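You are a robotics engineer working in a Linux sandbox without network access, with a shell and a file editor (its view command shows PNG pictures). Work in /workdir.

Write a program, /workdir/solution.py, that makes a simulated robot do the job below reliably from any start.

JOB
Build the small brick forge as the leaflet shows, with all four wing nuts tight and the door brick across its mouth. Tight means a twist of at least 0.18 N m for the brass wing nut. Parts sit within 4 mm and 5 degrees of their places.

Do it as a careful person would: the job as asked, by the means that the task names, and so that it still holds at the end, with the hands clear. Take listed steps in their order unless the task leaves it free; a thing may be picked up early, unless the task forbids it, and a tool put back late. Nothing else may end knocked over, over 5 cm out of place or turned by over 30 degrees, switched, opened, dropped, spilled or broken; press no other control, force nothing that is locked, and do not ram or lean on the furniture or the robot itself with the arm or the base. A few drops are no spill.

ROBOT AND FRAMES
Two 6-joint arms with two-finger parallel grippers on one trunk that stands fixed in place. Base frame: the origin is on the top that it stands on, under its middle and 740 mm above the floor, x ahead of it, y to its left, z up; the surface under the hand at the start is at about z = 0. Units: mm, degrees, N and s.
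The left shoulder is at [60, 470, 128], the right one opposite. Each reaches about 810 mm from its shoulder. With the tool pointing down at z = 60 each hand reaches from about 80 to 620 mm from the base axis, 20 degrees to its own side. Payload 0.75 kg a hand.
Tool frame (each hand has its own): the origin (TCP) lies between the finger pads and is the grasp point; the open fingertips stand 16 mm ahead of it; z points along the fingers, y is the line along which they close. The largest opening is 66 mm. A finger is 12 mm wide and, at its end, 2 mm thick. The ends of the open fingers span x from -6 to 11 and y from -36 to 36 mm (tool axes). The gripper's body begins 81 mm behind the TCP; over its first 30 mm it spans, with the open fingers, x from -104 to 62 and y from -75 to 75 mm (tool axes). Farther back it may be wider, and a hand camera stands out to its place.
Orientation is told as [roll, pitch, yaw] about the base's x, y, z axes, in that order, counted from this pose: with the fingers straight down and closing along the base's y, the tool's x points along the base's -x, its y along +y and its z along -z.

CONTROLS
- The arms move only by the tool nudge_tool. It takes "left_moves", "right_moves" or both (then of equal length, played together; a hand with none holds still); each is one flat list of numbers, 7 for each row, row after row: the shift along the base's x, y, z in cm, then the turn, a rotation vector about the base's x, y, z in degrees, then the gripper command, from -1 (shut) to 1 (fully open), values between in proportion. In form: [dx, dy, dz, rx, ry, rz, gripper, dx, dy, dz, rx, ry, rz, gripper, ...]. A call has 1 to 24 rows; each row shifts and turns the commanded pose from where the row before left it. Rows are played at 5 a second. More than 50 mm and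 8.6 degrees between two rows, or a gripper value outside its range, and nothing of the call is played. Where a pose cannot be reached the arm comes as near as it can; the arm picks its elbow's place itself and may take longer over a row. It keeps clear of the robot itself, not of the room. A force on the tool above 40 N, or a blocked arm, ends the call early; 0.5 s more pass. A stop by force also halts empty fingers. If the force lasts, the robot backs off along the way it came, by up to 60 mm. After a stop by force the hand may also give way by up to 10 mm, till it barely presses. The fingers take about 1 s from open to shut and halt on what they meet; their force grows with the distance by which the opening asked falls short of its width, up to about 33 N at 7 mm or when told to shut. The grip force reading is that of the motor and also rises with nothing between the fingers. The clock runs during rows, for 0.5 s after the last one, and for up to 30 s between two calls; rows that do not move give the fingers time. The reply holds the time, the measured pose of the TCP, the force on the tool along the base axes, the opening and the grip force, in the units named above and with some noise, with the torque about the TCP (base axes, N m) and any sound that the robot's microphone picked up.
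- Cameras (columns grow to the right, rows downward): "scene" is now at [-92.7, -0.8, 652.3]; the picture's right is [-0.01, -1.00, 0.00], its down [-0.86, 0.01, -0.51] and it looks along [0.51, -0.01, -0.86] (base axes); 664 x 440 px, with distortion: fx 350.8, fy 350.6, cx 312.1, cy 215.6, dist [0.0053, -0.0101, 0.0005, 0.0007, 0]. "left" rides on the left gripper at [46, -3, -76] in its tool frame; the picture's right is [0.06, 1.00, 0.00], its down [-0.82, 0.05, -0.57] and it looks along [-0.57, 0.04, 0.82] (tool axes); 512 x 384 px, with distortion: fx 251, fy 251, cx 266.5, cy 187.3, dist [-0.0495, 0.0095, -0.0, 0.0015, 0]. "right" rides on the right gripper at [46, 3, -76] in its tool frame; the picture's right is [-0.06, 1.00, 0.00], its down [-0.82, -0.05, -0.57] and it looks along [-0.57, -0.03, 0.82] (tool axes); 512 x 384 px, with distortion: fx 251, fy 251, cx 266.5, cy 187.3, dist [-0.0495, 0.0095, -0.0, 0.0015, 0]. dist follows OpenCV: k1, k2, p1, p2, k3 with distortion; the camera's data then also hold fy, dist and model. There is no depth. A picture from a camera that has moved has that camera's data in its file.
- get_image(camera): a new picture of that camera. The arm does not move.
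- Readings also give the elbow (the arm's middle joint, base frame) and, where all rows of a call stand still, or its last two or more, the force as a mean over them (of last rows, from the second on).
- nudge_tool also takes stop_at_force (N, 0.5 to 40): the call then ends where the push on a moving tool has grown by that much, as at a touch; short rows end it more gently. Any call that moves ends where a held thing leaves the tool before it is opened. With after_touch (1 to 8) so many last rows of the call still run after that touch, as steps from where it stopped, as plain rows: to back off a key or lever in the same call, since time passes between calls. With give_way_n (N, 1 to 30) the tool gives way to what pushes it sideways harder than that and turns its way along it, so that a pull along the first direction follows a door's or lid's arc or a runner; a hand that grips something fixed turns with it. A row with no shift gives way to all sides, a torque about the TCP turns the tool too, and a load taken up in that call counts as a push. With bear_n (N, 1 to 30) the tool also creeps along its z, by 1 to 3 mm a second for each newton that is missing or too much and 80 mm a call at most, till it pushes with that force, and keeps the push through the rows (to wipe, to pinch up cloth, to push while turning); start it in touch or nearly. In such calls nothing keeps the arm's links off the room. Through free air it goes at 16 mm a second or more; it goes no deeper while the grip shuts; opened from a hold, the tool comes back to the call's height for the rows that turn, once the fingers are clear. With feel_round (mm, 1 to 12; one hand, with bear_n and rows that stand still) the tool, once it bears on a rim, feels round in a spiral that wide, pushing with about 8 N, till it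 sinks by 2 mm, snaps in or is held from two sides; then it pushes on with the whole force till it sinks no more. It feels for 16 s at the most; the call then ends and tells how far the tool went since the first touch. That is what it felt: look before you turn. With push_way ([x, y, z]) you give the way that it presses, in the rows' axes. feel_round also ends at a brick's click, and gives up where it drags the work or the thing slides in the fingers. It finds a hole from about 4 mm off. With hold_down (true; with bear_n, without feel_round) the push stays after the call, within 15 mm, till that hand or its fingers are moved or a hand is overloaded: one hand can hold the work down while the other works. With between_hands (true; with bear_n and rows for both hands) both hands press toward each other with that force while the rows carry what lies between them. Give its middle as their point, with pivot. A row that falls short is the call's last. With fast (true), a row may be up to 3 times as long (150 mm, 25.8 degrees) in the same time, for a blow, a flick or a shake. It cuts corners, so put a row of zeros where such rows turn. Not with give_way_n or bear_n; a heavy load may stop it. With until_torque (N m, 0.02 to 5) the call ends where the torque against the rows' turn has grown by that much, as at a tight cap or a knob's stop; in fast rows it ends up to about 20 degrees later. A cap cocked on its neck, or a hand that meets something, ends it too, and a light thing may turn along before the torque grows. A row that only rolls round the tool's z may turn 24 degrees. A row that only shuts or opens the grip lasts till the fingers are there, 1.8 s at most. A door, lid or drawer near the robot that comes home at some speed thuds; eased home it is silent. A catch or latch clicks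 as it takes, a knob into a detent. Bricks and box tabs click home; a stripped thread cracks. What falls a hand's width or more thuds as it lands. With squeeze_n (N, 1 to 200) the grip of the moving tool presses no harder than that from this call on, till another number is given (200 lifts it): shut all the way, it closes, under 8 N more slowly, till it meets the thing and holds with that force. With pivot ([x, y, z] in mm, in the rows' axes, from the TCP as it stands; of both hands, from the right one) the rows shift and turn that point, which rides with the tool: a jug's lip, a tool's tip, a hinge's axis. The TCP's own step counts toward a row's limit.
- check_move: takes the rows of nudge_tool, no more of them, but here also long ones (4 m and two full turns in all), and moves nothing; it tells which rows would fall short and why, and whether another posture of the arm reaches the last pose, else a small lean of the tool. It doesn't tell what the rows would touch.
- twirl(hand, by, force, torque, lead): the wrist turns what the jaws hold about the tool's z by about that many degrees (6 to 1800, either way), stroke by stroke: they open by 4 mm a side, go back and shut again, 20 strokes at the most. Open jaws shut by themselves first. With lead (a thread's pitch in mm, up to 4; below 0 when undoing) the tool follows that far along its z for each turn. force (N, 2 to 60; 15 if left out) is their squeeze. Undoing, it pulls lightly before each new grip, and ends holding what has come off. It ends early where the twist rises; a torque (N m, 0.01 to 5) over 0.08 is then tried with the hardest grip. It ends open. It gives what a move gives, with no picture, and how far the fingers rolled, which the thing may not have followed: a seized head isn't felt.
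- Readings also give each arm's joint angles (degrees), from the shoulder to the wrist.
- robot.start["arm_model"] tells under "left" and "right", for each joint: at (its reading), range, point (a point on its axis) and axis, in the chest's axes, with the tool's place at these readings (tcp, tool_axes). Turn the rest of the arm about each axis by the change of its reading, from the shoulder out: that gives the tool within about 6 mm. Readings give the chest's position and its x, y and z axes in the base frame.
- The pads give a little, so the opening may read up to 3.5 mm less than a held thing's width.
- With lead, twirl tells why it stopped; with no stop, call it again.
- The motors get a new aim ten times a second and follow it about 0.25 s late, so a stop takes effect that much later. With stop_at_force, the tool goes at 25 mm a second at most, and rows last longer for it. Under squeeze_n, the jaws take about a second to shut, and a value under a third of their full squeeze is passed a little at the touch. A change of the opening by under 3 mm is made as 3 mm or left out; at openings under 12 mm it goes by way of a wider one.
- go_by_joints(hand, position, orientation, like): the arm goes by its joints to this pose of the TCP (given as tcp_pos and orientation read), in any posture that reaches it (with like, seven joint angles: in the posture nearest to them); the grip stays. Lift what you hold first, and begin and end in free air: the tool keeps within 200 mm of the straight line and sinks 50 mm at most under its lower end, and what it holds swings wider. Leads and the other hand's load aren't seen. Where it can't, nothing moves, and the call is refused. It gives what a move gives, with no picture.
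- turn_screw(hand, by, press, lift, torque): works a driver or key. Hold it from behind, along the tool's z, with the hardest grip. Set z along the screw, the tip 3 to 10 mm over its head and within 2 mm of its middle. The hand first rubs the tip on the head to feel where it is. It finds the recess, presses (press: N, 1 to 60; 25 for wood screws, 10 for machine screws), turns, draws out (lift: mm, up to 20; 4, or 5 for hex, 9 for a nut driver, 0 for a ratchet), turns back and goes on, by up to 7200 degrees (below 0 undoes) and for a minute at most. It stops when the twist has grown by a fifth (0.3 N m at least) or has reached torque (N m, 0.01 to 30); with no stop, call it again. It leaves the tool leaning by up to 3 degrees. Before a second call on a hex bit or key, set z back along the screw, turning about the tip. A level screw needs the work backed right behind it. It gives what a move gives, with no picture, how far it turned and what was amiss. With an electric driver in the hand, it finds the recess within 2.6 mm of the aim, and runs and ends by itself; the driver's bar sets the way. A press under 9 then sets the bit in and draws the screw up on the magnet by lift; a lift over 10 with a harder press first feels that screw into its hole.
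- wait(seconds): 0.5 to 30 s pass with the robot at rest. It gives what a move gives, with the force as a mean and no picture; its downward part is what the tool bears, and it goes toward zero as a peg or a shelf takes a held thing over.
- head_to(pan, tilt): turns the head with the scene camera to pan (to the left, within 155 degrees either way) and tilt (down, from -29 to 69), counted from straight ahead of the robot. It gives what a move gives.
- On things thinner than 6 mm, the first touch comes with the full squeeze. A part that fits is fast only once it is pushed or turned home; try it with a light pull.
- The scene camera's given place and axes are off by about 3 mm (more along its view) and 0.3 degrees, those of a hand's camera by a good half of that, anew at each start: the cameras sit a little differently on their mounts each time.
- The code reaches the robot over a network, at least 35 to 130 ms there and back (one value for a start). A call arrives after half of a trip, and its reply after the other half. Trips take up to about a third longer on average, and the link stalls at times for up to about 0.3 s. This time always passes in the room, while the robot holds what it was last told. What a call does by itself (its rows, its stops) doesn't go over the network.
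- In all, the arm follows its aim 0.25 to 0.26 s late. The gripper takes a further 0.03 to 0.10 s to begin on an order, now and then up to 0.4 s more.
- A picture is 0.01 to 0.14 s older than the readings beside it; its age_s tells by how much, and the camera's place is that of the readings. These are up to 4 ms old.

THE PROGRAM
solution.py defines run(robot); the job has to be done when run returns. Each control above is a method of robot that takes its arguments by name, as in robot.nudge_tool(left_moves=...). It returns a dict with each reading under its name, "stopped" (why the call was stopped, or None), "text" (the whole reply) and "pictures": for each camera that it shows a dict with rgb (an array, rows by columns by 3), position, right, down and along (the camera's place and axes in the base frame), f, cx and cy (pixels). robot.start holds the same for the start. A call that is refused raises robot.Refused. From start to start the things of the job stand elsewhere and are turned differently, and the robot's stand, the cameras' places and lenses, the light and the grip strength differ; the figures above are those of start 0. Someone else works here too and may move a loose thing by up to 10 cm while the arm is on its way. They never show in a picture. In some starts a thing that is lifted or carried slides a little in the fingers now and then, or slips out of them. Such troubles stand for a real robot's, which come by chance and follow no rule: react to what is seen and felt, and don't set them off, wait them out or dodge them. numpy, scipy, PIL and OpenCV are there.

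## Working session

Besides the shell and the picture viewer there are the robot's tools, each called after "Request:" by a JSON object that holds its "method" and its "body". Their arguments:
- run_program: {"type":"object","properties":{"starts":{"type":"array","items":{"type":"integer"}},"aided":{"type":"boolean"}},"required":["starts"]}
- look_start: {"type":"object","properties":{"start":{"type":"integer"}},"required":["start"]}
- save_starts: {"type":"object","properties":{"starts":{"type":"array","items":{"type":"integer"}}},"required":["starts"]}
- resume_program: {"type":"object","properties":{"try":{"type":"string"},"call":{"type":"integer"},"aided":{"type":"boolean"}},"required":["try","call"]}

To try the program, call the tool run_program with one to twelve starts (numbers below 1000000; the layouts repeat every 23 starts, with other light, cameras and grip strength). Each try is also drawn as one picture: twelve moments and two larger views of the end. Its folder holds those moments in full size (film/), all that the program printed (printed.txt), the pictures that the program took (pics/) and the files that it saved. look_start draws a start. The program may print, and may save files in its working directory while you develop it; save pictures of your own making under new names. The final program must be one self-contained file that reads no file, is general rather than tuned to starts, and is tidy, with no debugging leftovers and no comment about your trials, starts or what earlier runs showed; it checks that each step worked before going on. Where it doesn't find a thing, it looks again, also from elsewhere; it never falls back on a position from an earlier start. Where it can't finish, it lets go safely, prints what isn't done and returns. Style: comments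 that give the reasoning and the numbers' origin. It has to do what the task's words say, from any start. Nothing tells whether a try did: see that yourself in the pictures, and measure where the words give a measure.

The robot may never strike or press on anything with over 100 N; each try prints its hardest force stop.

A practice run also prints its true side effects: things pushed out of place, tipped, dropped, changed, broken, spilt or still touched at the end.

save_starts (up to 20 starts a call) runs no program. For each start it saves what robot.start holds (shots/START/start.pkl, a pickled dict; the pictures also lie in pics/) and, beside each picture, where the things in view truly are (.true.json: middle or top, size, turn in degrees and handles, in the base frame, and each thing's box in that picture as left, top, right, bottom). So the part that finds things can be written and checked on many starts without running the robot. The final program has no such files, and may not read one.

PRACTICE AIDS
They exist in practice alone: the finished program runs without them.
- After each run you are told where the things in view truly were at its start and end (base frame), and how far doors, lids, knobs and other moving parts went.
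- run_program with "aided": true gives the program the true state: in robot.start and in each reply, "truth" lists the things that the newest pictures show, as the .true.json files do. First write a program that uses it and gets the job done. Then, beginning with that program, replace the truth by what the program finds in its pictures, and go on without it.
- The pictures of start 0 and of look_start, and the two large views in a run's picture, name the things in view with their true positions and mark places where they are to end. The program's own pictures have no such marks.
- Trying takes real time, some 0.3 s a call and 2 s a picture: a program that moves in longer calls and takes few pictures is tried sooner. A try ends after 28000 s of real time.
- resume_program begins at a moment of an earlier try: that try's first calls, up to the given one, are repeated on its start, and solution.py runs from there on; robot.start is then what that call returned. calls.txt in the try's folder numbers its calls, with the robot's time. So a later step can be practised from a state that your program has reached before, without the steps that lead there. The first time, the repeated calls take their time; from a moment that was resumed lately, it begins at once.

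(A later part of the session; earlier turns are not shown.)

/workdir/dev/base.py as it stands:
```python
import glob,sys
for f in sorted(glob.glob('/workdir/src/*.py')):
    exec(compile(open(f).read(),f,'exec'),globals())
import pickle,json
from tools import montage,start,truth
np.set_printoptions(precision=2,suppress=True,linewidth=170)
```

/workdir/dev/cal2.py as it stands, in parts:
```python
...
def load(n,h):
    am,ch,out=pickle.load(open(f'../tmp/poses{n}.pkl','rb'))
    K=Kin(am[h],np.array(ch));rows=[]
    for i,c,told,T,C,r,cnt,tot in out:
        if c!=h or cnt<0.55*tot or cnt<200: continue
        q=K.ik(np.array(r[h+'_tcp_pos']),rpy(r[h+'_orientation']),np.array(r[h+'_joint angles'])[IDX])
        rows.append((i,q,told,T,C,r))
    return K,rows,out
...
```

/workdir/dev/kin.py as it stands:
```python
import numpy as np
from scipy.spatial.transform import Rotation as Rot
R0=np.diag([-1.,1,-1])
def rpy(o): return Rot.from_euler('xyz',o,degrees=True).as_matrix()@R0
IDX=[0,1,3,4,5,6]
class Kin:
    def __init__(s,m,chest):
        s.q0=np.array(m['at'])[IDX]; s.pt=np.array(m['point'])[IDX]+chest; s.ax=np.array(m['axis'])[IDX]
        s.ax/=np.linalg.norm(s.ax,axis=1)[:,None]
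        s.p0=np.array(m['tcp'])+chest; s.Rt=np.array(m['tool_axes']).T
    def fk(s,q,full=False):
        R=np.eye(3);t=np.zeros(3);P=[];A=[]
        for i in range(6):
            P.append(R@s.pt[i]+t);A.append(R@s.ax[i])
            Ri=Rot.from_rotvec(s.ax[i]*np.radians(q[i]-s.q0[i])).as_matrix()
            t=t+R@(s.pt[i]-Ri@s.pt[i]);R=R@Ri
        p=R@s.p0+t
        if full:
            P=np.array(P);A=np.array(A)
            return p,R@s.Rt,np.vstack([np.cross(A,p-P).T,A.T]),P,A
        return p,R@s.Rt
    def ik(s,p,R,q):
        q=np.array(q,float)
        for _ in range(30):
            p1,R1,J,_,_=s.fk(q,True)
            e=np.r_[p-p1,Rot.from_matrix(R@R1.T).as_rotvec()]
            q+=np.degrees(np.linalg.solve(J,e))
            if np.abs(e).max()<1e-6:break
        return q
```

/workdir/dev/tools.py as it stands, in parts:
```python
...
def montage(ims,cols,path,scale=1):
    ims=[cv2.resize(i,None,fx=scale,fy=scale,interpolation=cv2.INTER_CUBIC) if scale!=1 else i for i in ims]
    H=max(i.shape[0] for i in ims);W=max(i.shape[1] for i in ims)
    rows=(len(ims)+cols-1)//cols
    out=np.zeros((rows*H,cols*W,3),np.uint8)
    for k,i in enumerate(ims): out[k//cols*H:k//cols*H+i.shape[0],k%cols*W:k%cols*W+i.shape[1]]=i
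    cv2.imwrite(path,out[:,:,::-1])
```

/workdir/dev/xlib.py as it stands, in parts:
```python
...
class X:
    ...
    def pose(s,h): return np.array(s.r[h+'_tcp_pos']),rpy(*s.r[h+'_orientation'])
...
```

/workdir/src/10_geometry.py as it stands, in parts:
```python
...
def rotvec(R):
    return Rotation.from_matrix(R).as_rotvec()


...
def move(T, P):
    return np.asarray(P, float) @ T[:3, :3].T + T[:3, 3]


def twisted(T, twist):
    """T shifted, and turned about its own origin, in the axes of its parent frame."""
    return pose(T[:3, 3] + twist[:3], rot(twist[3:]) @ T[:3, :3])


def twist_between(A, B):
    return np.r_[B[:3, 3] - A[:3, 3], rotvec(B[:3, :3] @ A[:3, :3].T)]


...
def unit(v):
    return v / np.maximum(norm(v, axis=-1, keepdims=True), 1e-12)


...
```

```bash
cd /workdir/dev && cat > cal3.py <<'EOF'
from cal2 import *
for n,h in ((3,'right'),(6,'left'),(23,'right')):
    K,rows,out=load(n,h);print(n,h)
    for i,q,told,T,C,r in sorted(rows,key=lambda r:r[1][5]):
        p,R,J,Pt,Ax=K.fk(q,True)
        E=T@inv(told); dp=move(E,p)-p; w=rotvec(E[:3,:3])
        dq=np.linalg.solve(J,np.r_[dp,w])/DEG
        print('%3d'%i,q.round(0).astype(int),'dp',dp.round(1),'w',(w/DEG).round(2),'dq',dq.round(2))
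EOF
python3 cal3.py
```

```text
3 right
 24 [ 25 -25 120  -8  83 -92] dp [ 2.7 -4.2  7.2] w [-4.41 -2.41  5.3 ] dq [ 2.94 -0.71 -0.35 -4.95  0.42 -1.99]
 21 [ 24 -24 119  -9  83 -92] dp [ 2.8 -4.4  7.7] w [-4.48 -2.29  5.29] dq [ 2.88 -0.68 -0.43 -4.96  0.51 -2.09]
 66 [ 47   3  93 -12  84 -73] dp [2.6 3.  7.9] w [-3.48 -3.52  5.31] dq [ 2.57  0.05 -0.88 -4.92  0.51 -2.41]
 46 [ 57 -13 109  -8  81 -71] dp [3.1 1.7 6.9] w [-2.6  -4.52  5.31] dq [ 3.01 -0.18 -0.63 -5.12  0.27 -1.84]
 82 [ 47   4  88  -2  84 -59] dp [2.  1.8 5.4] w [-3.24 -4.05  5.02] dq [ 2.5   0.06 -0.95 -5.03  0.38 -2.31]
 79 [ 47   7  87  -3  83 -59] dp [1.3 1.9 5.3] w [-3.24 -4.09  5.08] dq [ 2.51 -0.1  -0.67 -5.06  0.2  -2.29]
 56 [ 69  19  70 -14 111 -56] dp [-0.2  6.8  6.9] w [-1.7  -3.89  4.5 ] dq [ 2.73  0.74 -1.75 -5.01  0.7  -2.25]
 27 [ 67   0  89 -17 104 -55] dp [2.  5.5 8.1] w [-2.06 -3.92  4.62] dq [ 2.92  0.5  -1.27 -4.89  0.55 -2.14]
 72 [ 61   5  86   5 101 -27] dp [3.8 2.2 2. ] w [-1.22 -4.04  4.82] dq [ 2.28  0.38 -1.23 -4.67  0.13 -2.47]
 69 [ 60   8  87   5 102 -26] dp [3.7 2.2 1.3] w [-1.15 -3.96  4.89] dq [ 2.32  0.35 -1.12 -4.68  0.03 -2.27]
 43 [ 58 -11 106  -2 103  -1] dp [5.4 2.2 4.1] w [-1.76 -3.77  5.1 ] dq [ 3.01  0.39 -1.2  -4.7   0.23 -1.75]
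 40 [ 58 -10 105  -2 103  -1] dp [5.4 2.3 3.9] w [-1.71 -3.82  5.08] dq [ 2.97  0.41 -1.2  -4.73  0.2  -1.78]
 62 [44  9 84 -1 97 47] dp [4.6 2.6 4.3] w [-3.02 -3.42  4.86] dq [ 2.42  0.67 -1.69 -4.93  0.64 -2.24]
 59 [45 10 84 -1 97 48] dp [4.3 2.7 4.2] w [-2.98 -3.44  4.93] dq [ 2.46  0.62 -1.62 -4.95  0.62 -2.22]
 17 [49  0 91 11 99 50] dp [4.4 1.3 0.8] w [-2.29 -4.2   4.64] dq [ 2.56  0.61 -1.58 -5.02  0.28 -1.99]
 33 [ 49  21  62  15 104  50] dp [ 1.9  4.  -0.1] w [-2.28 -4.41  3.82] dq [ 2.35  1.03 -2.45 -5.07  0.8  -2.  ]
 30 [ 49  19  63  15 103  50] dp [ 2.   3.9 -0.3] w [-2.29 -4.45  3.74] dq [ 2.34  0.99 -2.35 -5.05  0.69 -1.99]
 50 [ 19 -11 101   8  99  55] dp [ 5.3 -2.9  3.5] w [-4.07 -1.97  4.56] dq [ 2.51  0.85 -2.02 -4.8   0.95 -1.96]
 53 [ 20  -9 102   9 100  55] dp [ 4.9 -2.7  2.7] w [-4.09 -2.04  4.69] dq [ 2.7   0.77 -1.83 -4.91  0.79 -1.71]
 85 [ 20  -1  95  11 108  55] dp [ 3.2 -5.   2.5] w [-2.66 -2.6   4.65] dq [ 1.78 -0.18 -1.04 -4.44  0.22 -2.83]
 75 [ 39  -6 101   9 101  69] dp [ 6.1 -0.8  1.5] w [-2.69 -3.29  4.8 ] dq [ 2.44  0.7  -1.64 -4.72  0.44 -1.97]
 36 [ 55  23  58  -4  92 135] dp [1.6 4.1 6.3] w [-2.93 -4.47  4.  ] dq [ 2.19  0.88 -2.31 -5.12  1.1  -2.67]
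6 left
161 [ 22  -5  97 -11  95 -66] dp [4.8 2.5 3.7] w [ 4.87 -3.3   0.92] dq [ 2.55  0.01 -0.06 -5.26 -0.4   3.88]
105 [ 58 -17 116 -22  97 -53] dp [ 9.9 -2.9  4.9] w [ 1.84 -5.7  -0.01] dq [ 2.43  0.63 -0.35 -4.92 -0.45  3.72]
151 [ 52  15  75  -4 113 -23] dp [ 4.5 -1.8 -0.5] w [ 3.47 -5.34  1.11] dq [ 2.15  0.54 -0.6  -4.95 -0.33  3.55]
148 [ 59 -11  98  -8  98  -4] dp [ 7.7 -2.6  2.5] w [ 2.43 -5.09  1.5 ] dq [ 2.57  0.94 -0.94 -5.27 -0.02  3.87]
145 [58 -9 99 -8 99 -3] dp [ 8.3 -1.4  1.8] w [ 2.29 -5.18  1.14] dq [ 2.21  0.66 -0.59 -5.03 -0.34  3.54]
124 [32  6 90 13 99 15] dp [ 2.7  1.4 -4. ] w [ 5.62 -3.    0.7 ] dq [ 2.58  0.47 -0.68 -5.33 -0.2   4.02]
102 [ 65  20  64  11 114  37] dp [ 3.2 -1.9 -4.6] w [ 2.55 -5.26  1.74] dq [ 1.87  0.51 -0.57 -4.8  -0.45  3.29]
 99 [ 64  23  62  12 114  38] dp [ 2.6 -2.2 -5.1] w [ 2.68 -5.29  1.62] dq [ 1.9   0.58 -0.65 -4.83 -0.42  3.31]
139 [ 49  -8 100   8  96  48] dp [ 5.   1.2 -3.6] w [ 3.85 -4.24  1.22] dq [ 2.57  0.42 -0.28 -5.14 -0.58  3.98]
136 [48 -6 98  8 98 48] dp [ 5.5  1.7 -3.6] w [ 3.81 -4.17  1.24] dq [ 2.34  0.4  -0.22 -5.02 -0.59  3.75]
 96 [48  0 91 11 99 49] dp [ 4.4  1.6 -4.4] w [ 3.76 -4.04  1.32] dq [ 2.14  0.25 -0.12 -4.88 -0.68  3.53]
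157 [ 51 -18 111  16  76  81] dp [ 3.8  1.8 -5.5] w [ 2.89 -3.21  0.98] dq [ 2.34  0.17  0.13 -4.98 -1.04  3.52]
154 [ 51 -17 113  15  76  82] dp [ 4.   1.7 -5.8] w [ 2.96 -3.31  0.79] dq [ 2.35  0.28  0.09 -4.95 -1.06  3.54]
121 [ 62  -5 101   8  78  87] dp [ 4.4 -0.7 -3.9] w [ 2.17 -4.02  0.82] dq [ 2.13  0.47 -0.2  -4.94 -0.74  3.48]
118 [ 63  -5 103   8  78  87] dp [ 4.8 -0.6 -3.6] w [ 2.1  -4.16  0.75] dq [ 2.15  0.46 -0.22 -4.94 -0.75  3.5 ]
109 [ 72  17  66   5 107  90] dp [ 3.5 -3.2 -2.8] w [ 1.56 -5.13  1.98] dq [ 1.89  0.67 -0.76 -4.75 -0.32  3.39]
112 [ 71  20  65   4 107  91] dp [ 3.4 -3.1 -2.5] w [ 1.52 -5.14  1.95] dq [ 1.86  0.65 -0.77 -4.75 -0.3   3.37]
142 [64 -6 98  7 85 95] dp [ 5.2 -1.  -3.6] w [ 2.03 -4.26  1.22] dq [ 2.16  0.48 -0.21 -4.91 -0.72  3.49]
127 [ 25  -3 104  24  85 100] dp [-1.5  3.2 -8.4] w [ 5.23 -1.52  0.38] dq [ 2.51 -0.05  0.26 -5.07 -0.97  3.8 ]
130 [ 26  -5 103  24  84 100] dp [-0.9  2.6 -8.2] w [ 5.01 -1.45  0.63] dq [ 2.5   0.01  0.18 -5.05 -0.95  3.76]
133 [ 65  13  75  25  84 103] dp [ 0.4 -2.2 -8.4] w [ 2.57 -3.6   1.48] dq [ 2.03  0.52 -0.41 -4.85 -0.75  3.31]
115 [ 45 -12 103  11  69 160] dp [ 1.7 -1.4 -3.6] w [ 2.85 -2.89  1.15] dq [ 2.77  0.25 -0.03 -5.47 -1.01  4.1 ]
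23 right
 21 [ 24 -24 119  -9  83 -92] dp [-0.1  1.6  2.5] w [ 2.33  2.08 -0.41] dq [-2.18  0.74 -1.36  3.1   1.26 -2.24]
 24 [ 25 -25 120  -9  83 -92] dp [-0.1  1.8  2.4] w [ 2.29  2.16 -0.41] dq [-2.18  0.79 -1.38  3.11  1.26 -2.26]
 66 [ 47   3  93 -12  84 -73] dp [-0.5 -1.7  2.6] w [ 1.47  2.69 -0.51] dq [-1.68  0.16 -1.13  3.05  1.36 -1.79]
 46 [ 57 -13 109  -9  81 -71] dp [-1.2 -1.8  3.3] w [ 1.09  2.98 -0.46] dq [-2.08 -0.02 -0.95  3.26  1.36 -2.21]
 82 [ 47   4  89  -3  84 -59] dp [ 0.9 -1.7  4.4] w [ 1.66  2.71 -0.16] dq [-1.9   0.28 -1.32  3.24  1.61 -1.97]
 79 [ 47   7  87  -3  83 -58] dp [ 1.3 -1.9  4.3] w [ 1.64  2.74 -0.19] dq [-1.9   0.31 -1.37  3.27  1.63 -2.  ]
 56 [ 69  18  70 -14 111 -56] dp [ 0.5 -2.5  3.3] w [ 0.61  3.33 -0.36] dq [-1.58  0.06 -1.08  2.78  1.34 -1.62]
 27 [ 67   0  88 -17 104 -55] dp [-0.6 -2.9  2.6] w [ 0.66  3.35 -0.29] dq [-1.88 -0.02 -0.99  2.9   1.23 -1.97]
 72 [ 61   5  87   5 101 -27] dp [ 1.5 -2.1  6.6] w [ 1.27  3.22 -0.11] dq [-2.08  0.05 -1.07  2.98  1.66 -1.99]
 69 [ 60   8  87   5 102 -26] dp [ 1.6 -1.9  6.6] w [ 1.31  3.21 -0.31] dq [-2.02  0.01 -0.98  2.89  1.6  -1.91]
 40 [ 58 -10 105  -2 103  -1] dp [ 0.1 -2.1  4.8] w [ 1.46  3.09 -0.44] dq [-2.42 -0.16 -0.74  2.66  1.21 -2.38]
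 43 [ 58 -10 106  -2 104  -1] dp [-0.3 -2.   4.6] w [ 1.48  3.07 -0.48] dq [-2.35 -0.18 -0.7   2.65  1.18 -2.3 ]
 59 [45 10 84 -1 97 47] dp [ 0.8 -3.8  4.8] w [ 2.    2.38 -0.23] dq [-1.96 -0.29 -0.54  2.74  1.04 -1.95]
 62 [45  8 85 -2 97 48] dp [ 0.5 -3.5  4.6] w [ 2.    2.38 -0.2 ] dq [-1.94 -0.27 -0.56  2.77  1.04 -1.95]
 17 [48  1 91 11 99 49] dp [ 1.2 -3.8  6.8] w [ 2.03  2.5  -0.08] dq [-2.26 -0.32 -0.5   2.84  1.38 -2.07]
 33 [ 49  21  61  14 104  50] dp [ 2.7 -5.   7.3] w [1.96 2.33 0.39] dq [-1.92 -0.21 -0.59  2.93  1.29 -1.66]
 30 [ 49  19  62  15 103  51] dp [ 2.6 -5.3  7.4] w [1.94 2.27 0.44] dq [-1.95 -0.27 -0.51  2.92  1.29 -1.7 ]
 50 [ 19 -11 101   8  99  55] dp [ 1.4 -1.7  5.2] w [2.79 1.32 0.01] dq [-2.37  0.36 -1.04  2.73  1.36 -2.22]
 53 [ 20 -10 102   9  99  55] dp [ 1.6 -1.6  5.7] w [ 2.83  1.4  -0.16] dq [-2.37  0.35 -1.09  2.68  1.45 -2.19]
 85 [ 20  -2  94  11 108  55] dp [ 2.4 -2.5  6.1] w [ 2.98  1.48 -0.21] dq [-2.28  0.42 -1.16  2.55  1.52 -2.08]
 75 [ 39  -6 101   9 101  69] dp [ 0.5 -2.8  6.7] w [ 2.36  2.24 -0.27] dq [-2.38 -0.21 -0.67  2.63  1.49 -2.21]
 36 [ 55  22  60  -4  91 135] dp [-0.1 -5.6  4.4] w [1.13 2.47 0.23] dq [-1.54 -0.57 -0.11  2.86  1.06 -1.46]
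```

```bash
cd /workdir/dev && cat > cal4.py <<'EOF'
from cal2 import *
from scipy.optimize import least_squares
def fk(K,q):
    p,R=K.fk(q);return pose(p,R)
def model(K,q,told,P):
    M=inv(fk(K,q))@told
    p,R,J,Pt,Ax=K.fk(q,True)
    dq=P.get('off',np.zeros(6)).copy()
    pts=[(Pt[2],0.9),(Pt[4],0.6),(0.4*Pt[4]+0.6*p,0.6)]
    if 'sag' in P:
        tau=np.zeros(6)
        for j in range(6):
            for k,(c,m) in enumerate(pts):
                if (j<=1) or (k>=1 and j<=2) or k==2: tau[j]+=np.cross(c-Pt[j],[0,0,-m*9.8])@Ax[j]/1000
        dq[1:5]+=P['sag']*tau[1:5]
    if 'gain' in P: dq+=P['gain']*(q-[45,0,90,0,90,0])/57
    if 'ecc' in P: dq+=P['ecc'][:6]*np.sin(q*DEG)+P['ecc'][6:]*np.cos(q*DEG)
    p,R,J,Pt,Ax=K.fk(q+dq,True)
    T=pose(p,R)
    if 'len' in P: T[:3,3]+=P['len'][0]*unit(Pt[2]-Pt[1])+P['len'][1]*Ax[3]
    if 'sh' in P: T[:3,3]+=P['sh']
    if 'tilt' in P: T=pose(Pt[0])@pose(R=rot(np.r_[P['tilt'],0]*DEG))@pose(-Pt[0])@T
    if 'mount' in P: M=twisted(M,np.r_[P['mount'][:3],P['mount'][3:]*DEG])
    return T@M
SD=dict(off=[3]*6,mount=[2]*3+[.2]*3,sh=[6]*3,len=[4]*2,tilt=[.5]*2,sag=[.3]*4,gain=[1]*6,ecc=[1]*12)
def fit(K,rows,keys):
    sd=np.concatenate([SD[k] for k in keys])
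    def un(x):
        P={};i=0
        for k in keys: P[k]=x[i:i+len(SD[k])];i+=len(SD[k])
        return P
    Ls=[np.linalg.cholesky(np.linalg.inv(C*2+np.diag([.15**2]*3+[(.03*DEG)**2]*3))).T for i,q,told,T,C,r in rows]
    def res(x): return np.array([twist_between(model(K,q,told,un(x)),T) for i,q,told,T,C,r in rows])
    f=lambda x:np.r_[np.concatenate([L@e for L,e in zip(Ls,res(x))]),x/sd]
    s=least_squares(f,np.zeros(len(sd)),loss='soft_l1',f_scale=2,max_nfev=12,x_scale=sd)
    e=res(s.x);e[:,3:]/=DEG
    return un(s.x),np.median(np.abs(e),0)*1.48,s.cost
if __name__=='__main__':
  for n,h in ((3,'right'),(3,'left'),(6,'right'),(6,'left'),(23,'right'),(23,'left')):
    K,rows,out=load(n,h);print(n,h)
    for ex in ([],['sh'],['len'],['sag'],['gain'],['sh','sag'],['sh','sag','len','tilt']):
        P,e,c=fit(K,rows,['off','mount']+ex);print('  ',ex,round(c),e,*[f'{k}{P[k].round(2)}' for k in P if ex==['sh','sag']])
EOF
time python3 cal4.py
```

```text
3 right
   [] 420 [1.54 1.87 0.38 0.24 0.17 0.2 ]
   ['sh'] 187 [1.22 1.11 0.34 0.18 0.15 0.14]
   ['len'] 359 [1.68 1.39 0.38 0.2  0.19 0.17]
   ['sag'] 344 [1.36 1.58 0.36 0.2  0.17 0.19]
   ['gain'] 332 [1.38 1.83 0.38 0.17 0.21 0.07]
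   ['sh', 'sag'] 187 [1.23 0.95 0.49 0.17 0.14 0.14] off[ 1.9  -0.02 -0.34 -5.   -0.35 -2.85] mount[-0.61  0.93 -0.53 -0.01 -0.03 -0.02] sh[-2.02  2.5   2.19] sag[0.02 0.   0.01 0.02]
   ['sh', 'sag', 'len', 'tilt'] 249 [1.74 1.36 0.31 0.14 0.15 0.15]
3 left
   [] 56 [0.34 0.6  0.34 0.09 0.06 0.02]
   ['sh'] 51 [0.31 0.57 0.3  0.08 0.07 0.02]
   ['len'] 52 [0.33 0.55 0.27 0.09 0.07 0.02]
   ['sag'] 53 [0.29 0.59 0.31 0.09 0.07 0.02]
   ['gain'] 51 [0.27 0.58 0.26 0.07 0.06 0.02]
   ['sh', 'sag'] 50 [0.29 0.6  0.32 0.08 0.06 0.02] off[ 0.62  0.17  0.08 -1.77  0.53 -0.09] mount[-0.34  0.9   0.49  0.01 -0.09 -0.01] sh[ 0.83 -0.15 -0.03] sag[ 0.   -0.07 -0.16  0.01]
   ['sh', 'sag', 'len', 'tilt'] 45 [0.3  0.46 0.27 0.07 0.06 0.03]
6 right
   [] 121 [0.68 0.92 0.45 0.13 0.13 0.05]
   ['sh'] 96 [0.71 0.71 0.37 0.13 0.13 0.05]
   ['len'] 98 [0.79 0.74 0.35 0.14 0.14 0.04]
   ['sag'] 103 [0.51 0.77 0.38 0.14 0.11 0.04]
   ['gain'] 99 [0.72 0.85 0.34 0.15 0.12 0.04]
   ['sh', 'sag'] 92 [0.7  0.82 0.36 0.13 0.12 0.05] off[ 0.83  0.28  0.07 -2.3  -0.44  0.  ] mount[-1.8   0.35  1.79 -0.06 -0.17  0.  ] sh[0.53 0.07 2.69] sag[-0.01  0.07 -0.07 -0.36]
   ['sh', 'sag', 'len', 'tilt'] 64 [0.61 0.45 0.4  0.11 0.13 0.02]
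6 left
   [] 240 [1.64 1.3  0.82 0.22 0.17 0.05]
   ['sh'] 113 [0.7  0.5  0.44 0.17 0.11 0.03]
   ['len'] 171 [1.6  0.95 0.25 0.19 0.16 0.06]
   ['sag'] 212 [1.81 0.96 0.45 0.18 0.2  0.06]
   ['gain'] 151 [1.16 0.52 0.31 0.15 0.21 0.07]
   ['sh', 'sag'] 161 [0.89 0.79 0.45 0.17 0.1  0.06] off[ 1.8   0.39 -0.05 -4.96 -0.58  3.14] mount[ 0.15  0.19  0.07 -0.02 -0.01 -0.02] sh[-1.33 -1.82 -0.28] sag[-0.02  0.   -0.    0.  ]
   ['sh', 'sag', 'len', 'tilt'] 138 [0.76 0.66 0.41 0.15 0.11 0.05]
23 right
   [] 324 [1.81 1.   0.56 0.11 0.37 0.07]
   ['sh'] 97 [0.57 0.37 0.44 0.04 0.13 0.03]
   ['len'] 316 [1.8  1.09 0.4  0.11 0.33 0.06]
   ['sag'] 310 [1.73 1.03 0.53 0.13 0.33 0.05]
   ['gain'] 284 [1.51 1.12 0.48 0.14 0.29 0.04]
   ['sh', 'sag'] 82 [0.49 0.47 0.3  0.04 0.12 0.03] off[-0.96  0.22 -0.87  2.9   0.62 -0.9 ] mount[-0.7  -1.7  -1.74 -0.17 -0.15  0.01] sh[ 3.53 -3.99  2.3 ] sag[-0.04  0.22 -0.12 -0.27]
   ['sh', 'sag', 'len', 'tilt'] 23 [0.41 0.16 0.13 0.02 0.07 0.03]
23 left
   [] 197 [0.99 0.66 0.72 0.12 0.25 0.08]
   ['sh'] 138 [0.87 0.51 0.72 0.15 0.22 0.05]
   ['len'] 133 [0.78 0.83 0.75 0.14 0.23 0.07]
   ['sag'] 138 [1.22 0.89 0.57 0.13 0.22 0.07]
   ['gain'] 124 [0.91 0.81 0.74 0.11 0.2  0.06]
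   ['sh', 'sag'] 139 [0.95 0.98 0.52 0.13 0.2  0.08] off[ 0.3   0.68 -0.74 -1.19  1.52  1.9 ] mount[ 0.6   1.68 -0.74 -0.08  0.03 -0.02] sh[2.01 0.67 3.96] sag[-0.08  0.   -0.    0.03]
   ['sh', 'sag', 'len', 'tilt'] 90 [0.72 0.73 0.38 0.08 0.14 0.07]
real	1m20.906s
user	1m20.971s
sys	0m0.068s
```

```bash
cd /workdir/dev && cat > cal5.py <<'EOF'
from cal4 import *
def fit(K,rows,keys,SD=SD):
    sd=np.concatenate([SD[k] for k in keys])
    def un(x):
        P={};i=0
        for k in keys: P[k]=x[i:i+len(SD[k])];i+=len(SD[k])
        return P
    Ls=np.array([np.linalg.cholesky(np.linalg.inv(C*2+np.diag([.15**2]*3+[(.03*DEG)**2]*3))).T for i,q,told,T,C,r in rows])
    def res(x): return np.array([twist_between(model(K,q,told,un(x)),T) for i,q,told,T,C,r in rows])
    x=np.zeros(len(sd));w=np.ones(len(rows))
    for it in range(2):
        e=res(x);J=np.stack([(e-res(x+0.01*sd*u))/(0.01*sd@u) for u in np.eye(len(sd))],-1)
        A=Ls@J;b=(Ls@e[...,None])[...,0]
        for _ in range(6):
            H=np.einsum('n,nij,nik->jk',w,A,A)+np.diag(sd**-2.);dx=np.linalg.solve(H,np.einsum('n,nij,ni->j',w,A,b)-x/sd**2)
            r2=((b-A@dx)**2).sum(1);w=1/(1+r2/15)
        x=x+dx
    e=res(x);e[:,3:]/=DEG
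    return un(x),e,(15*np.log1p(r2/15)).sum()+((x/sd)**2).sum(),un(np.sqrt(np.diag(np.linalg.inv(H))))
if __name__=='__main__':
  for n,h in ((3,'right'),(3,'left'),(6,'right'),(6,'left'),(23,'right'),(23,'left')):
    K,rows,out=load(n,h);print(n,h);cs=[]
    for ex in ([],['sh'],['sh','sag'],['sh','len'],['sh','tilt'],['sh','gain'],['sh','ecc'],['sh','sag','len','tilt']):
        P,e,c,sg=fit(K,rows,['off','mount']+ex);cs.append(round(c))
    print('  ',cs,np.median(np.abs(e),0)*1.48,*[f'\n     {k}{P[k].round(2)}+-{sg[k].round(2)}' for k in P])
EOF
time python3 cal5.py
```

```text
3 right
   [380, 154, 145, 154, 114, 144, 132, 104] [0.83 0.4  0.22 0.04 0.12 0.05] 
     off[ 1.56 -0.24  0.57 -4.81 -0.87 -3.1 ]+-[0.04 0.15 0.38 0.04 0.07 0.2 ] 
     mount[-0.05  1.33 -3.31  0.1  -0.1  -0.02]+-[0.15 0.2  0.63 0.02 0.03 0.2 ] 
     sh[-3.15  2.56  1.66]+-[0.3  0.28 0.89] 
     sag[ 0.03 -0.06 -0.01  0.06]+-[0.01 0.11 0.14 0.15] 
     len[0.43 1.44]+-[0.36 0.48] 
     tilt[-0.18 -0.16]+-[0.06 0.06]
3 left
   [105, 94, 92, 92, 93, 91, 86, 85] [0.3  0.46 0.27 0.06 0.06 0.03] 
     off[ 0.61 -0.23  0.3  -1.75  0.54 -0.1 ]+-[0.05 0.17 0.34 0.03 0.06 0.21] 
     mount[-0.44  0.92  1.07  0.02 -0.09 -0.01]+-[0.21 0.21 0.68 0.03 0.03 0.2 ] 
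     sh[0.69 0.06 0.32]+-[0.36 0.28 0.8 ] 
     sag[ 0.02 -0.07 -0.15  0.08]+-[0.01 0.09 0.14 0.16] 
     len[ 0.14 -1.12]+-[0.41 0.51] 
     tilt[0.1  0.04]+-[0.06 0.06]
6 right
   [207, 170, 162, 153, 140, 154, 152, 118] [0.6  0.47 0.39 0.11 0.13 0.02] 
     off[ 0.77 -0.6   0.42 -2.19 -0.4  -0.06]+-[0.04 0.17 0.37 0.04 0.07 0.2 ] 
     mount[-1.77  0.23  1.95 -0.05 -0.18 -0.  ]+-[0.14 0.19 0.58 0.02 0.03 0.2 ] 
     sh[ 0.34 -0.46  1.4 ]+-[0.31 0.29 0.83] 
     sag[ 0.03  0.06 -0.13 -0.33]+-[0.01 0.1  0.14 0.15] 
     len[0.83 1.65]+-[0.35 0.46] 
     tilt[-0.37  0.14]+-[0.08 0.07]
6 left
   [356, 131, 129, 120, 102, 122, 118, 92] [0.26 0.43 0.25 0.09 0.03 0.04] 
     off[ 1.55 -0.4   0.24 -4.98 -0.47  2.93]+-[0.05 0.15 0.3  0.03 0.06 0.21] 
     mount[-0.44  0.78  1.29 -0.09  0.06 -0.02]+-[0.2  0.2  0.59 0.02 0.03 0.2 ] 
     sh[-2.68 -3.44 -0.31]+-[0.38 0.27 0.78] 
     sag[-0.   -0.04 -0.2  -0.11]+-[0.01 0.08 0.13 0.15] 
     len[ 0.6  -0.64]+-[0.4  0.45] 
     tilt[0.43 0.21]+-[0.08 0.06]
23 right
   [458, 171, 152, 141, 59, 142, 134, 45] [0.42 0.15 0.13 0.02 0.07 0.03] 
     off[-0.84 -0.14  0.09  2.63  0.73 -0.78]+-[0.04 0.14 0.31 0.03 0.06 0.2 ] 
     mount[-0.82 -1.62 -1.83 -0.21 -0.1   0.01]+-[0.13 0.18 0.53 0.02 0.02 0.2 ] 
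     sh[ 2.85 -3.61  1.07]+-[0.26 0.23 0.72] 
     sag[-0.   -0.05 -0.1  -0.11]+-[0.01 0.09 0.13 0.14] 
     len[0.53 0.75]+-[0.31 0.4 ] 
     tilt[0.21 0.26]+-[0.07 0.05]
23 left
   [309, 223, 185, 169, 87, 177, 163, 64] [0.23 0.38 0.23 0.06 0.04 0.04] 
     off[ 0.46 -0.52 -0.09 -1.43  1.47  2.02]+-[0.06 0.17 0.31 0.03 0.06 0.21] 
     mount[ 1.82  2.04 -2.76 -0.   -0.03 -0.02]+-[0.2  0.21 0.61 0.03 0.03 0.2 ] 
     sh[2.19 0.03 1.39]+-[0.36 0.27 0.75] 
     sag[ 0.01 -0.03  0.07  0.12]+-[0.01 0.08 0.14 0.15] 
     len[ 0.74 -1.77]+-[0.4  0.49] 
     tilt[0.13 0.55]+-[0.06 0.05]
real	0m19.094s
user	0m19.172s
sys	0m0.060s
```

```bash
cd /workdir/dev && python3 -c "
from base import *
ims=[]
for n in (3,6,23):
    L=pickle.load(open(f'../runs/007_start{n}/log.pkl','rb'))
    ims+=[L[i][2]['pictures']['scene']['rgb'] for i in (6,4,8)]
montage(ims,3,'../tmp/a.png')
L=pickle.load(open('../runs/005_start0/log.pkl','rb'))
ims=[]
for i in range(33,41):
    for c,p in L[i][2]['pictures'].items(): ims.append(p['rgb']);print(i,c,np.round(p['position']),np.round(p['along'],2))
montage(ims,2,'../tmp/b.png',1.5)
"
```

```text
34 right [ 189. -331.  121.] [ 0.57 -0.03 -0.82]
36 right [ 194. -330.  108.] [ 0.58 -0.03 -0.81]
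38 right [ 243. -387.  106.] [ 0.03  0.57 -0.82]
40 right [ 228. -287.  110.] [ 0.25 -0.53 -0.81]
```

View /workdir/tmp/a.png

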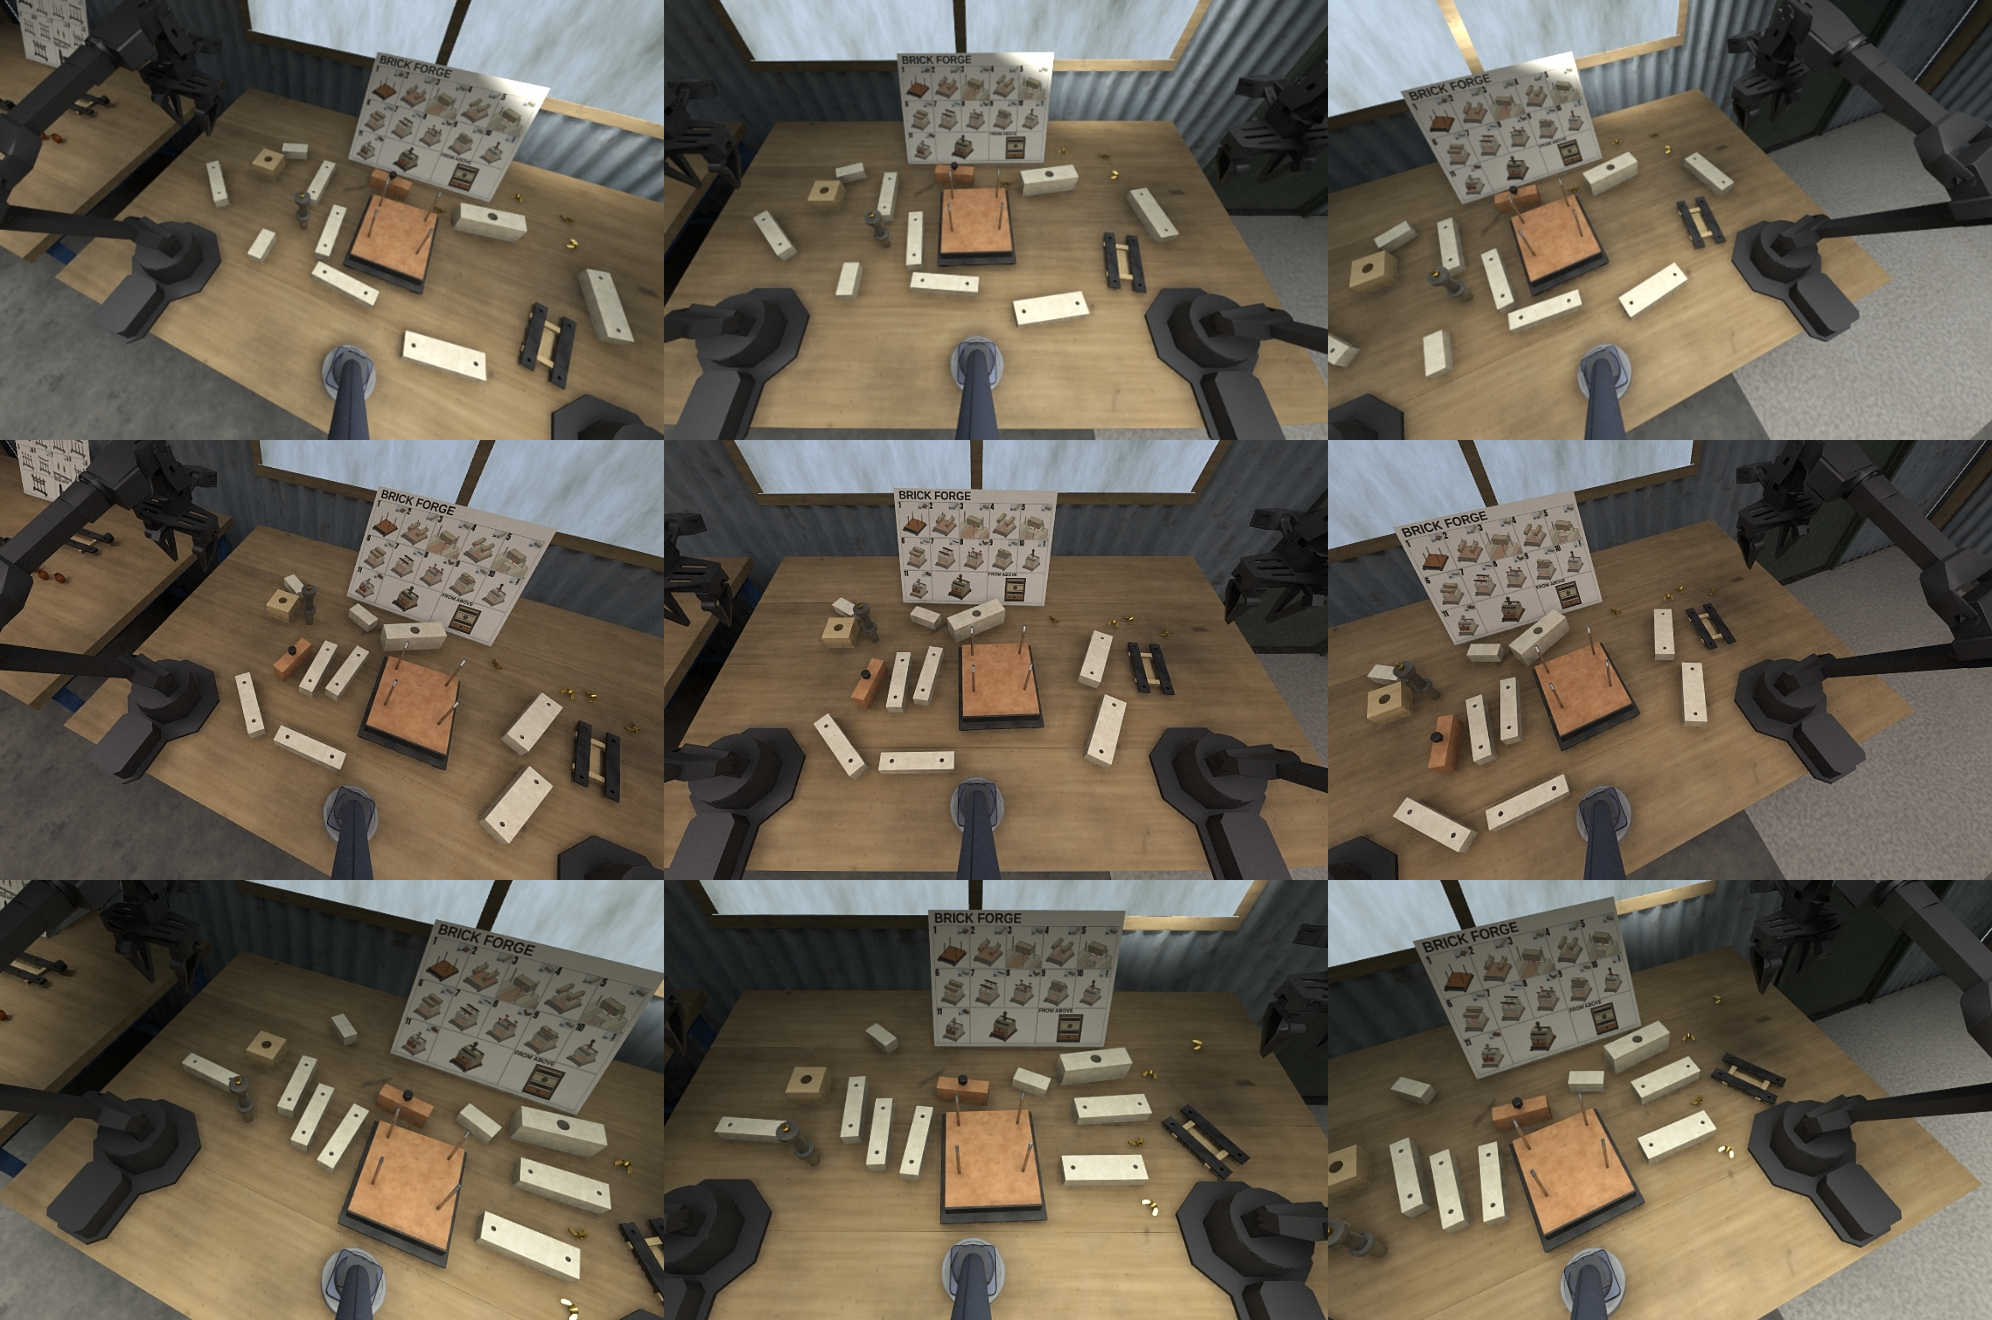

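View /workdir/tmp/b.png

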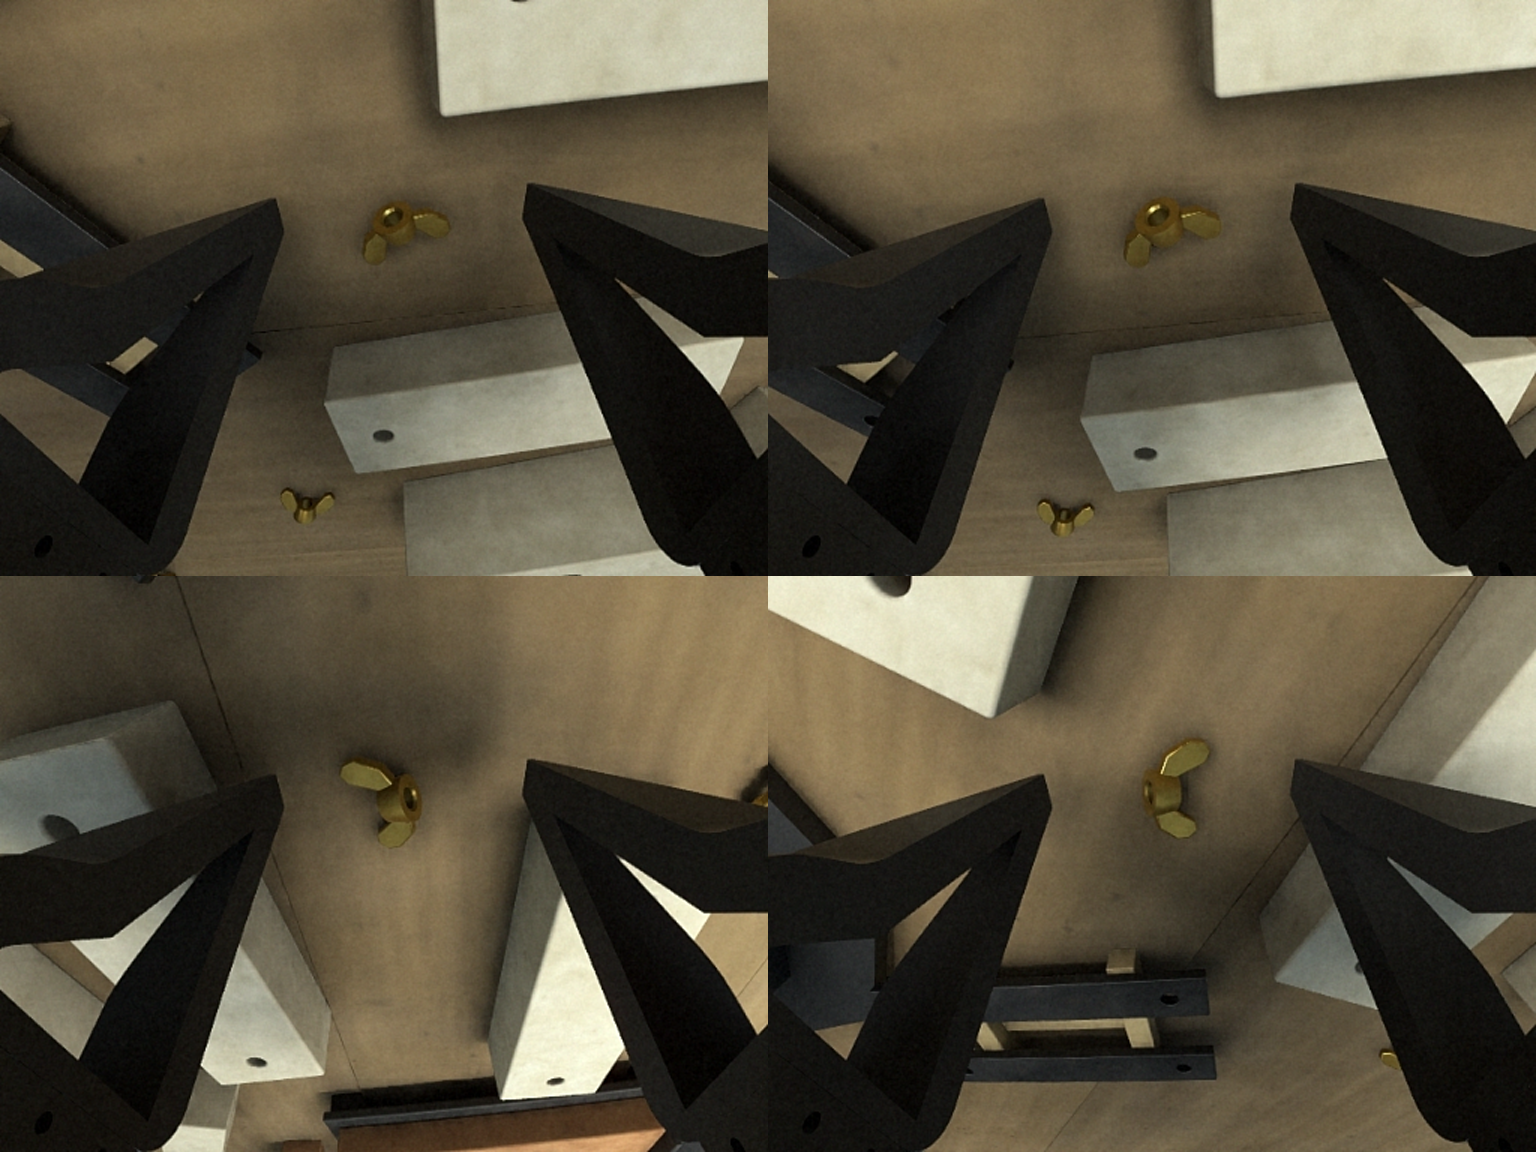

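```bash
cd /workdir/dev && python3 -c "
from base import *
L=pickle.load(open('../runs/005_start0/log.pkl','rb'))
P=lambda i:list(L[i][2]['pictures'].values())[0]['rgb']
cr=lambda i,x,y,r:cv2.resize(np.clip(P(i)[y-r:y+r,x-r:x+r]*1.6,0,255).astype(np.uint8),(400,400),interpolation=cv2.INTER_CUBIC)
montage([cr(36,270,152,40),cr(38,255,151,40),cr(40,272,142,40),cr(36,198,344,25)],4,'../tmp/a.png')
g=lambda im:(255*(im/255.)**0.7).astype(np.uint8)
montage([g(P(64)),g(P(66))],2,'../tmp/b.png',1.5)
A=cv2.imread('../tmp/a.png');B=cv2.imread('../tmp/b.png');B=cv2.copyMakeBorder(B,0,0,0,64,0);cv2.imwrite('../tmp/a.png',np.vstack([A,B]))
"
```

```text
(no output)
```

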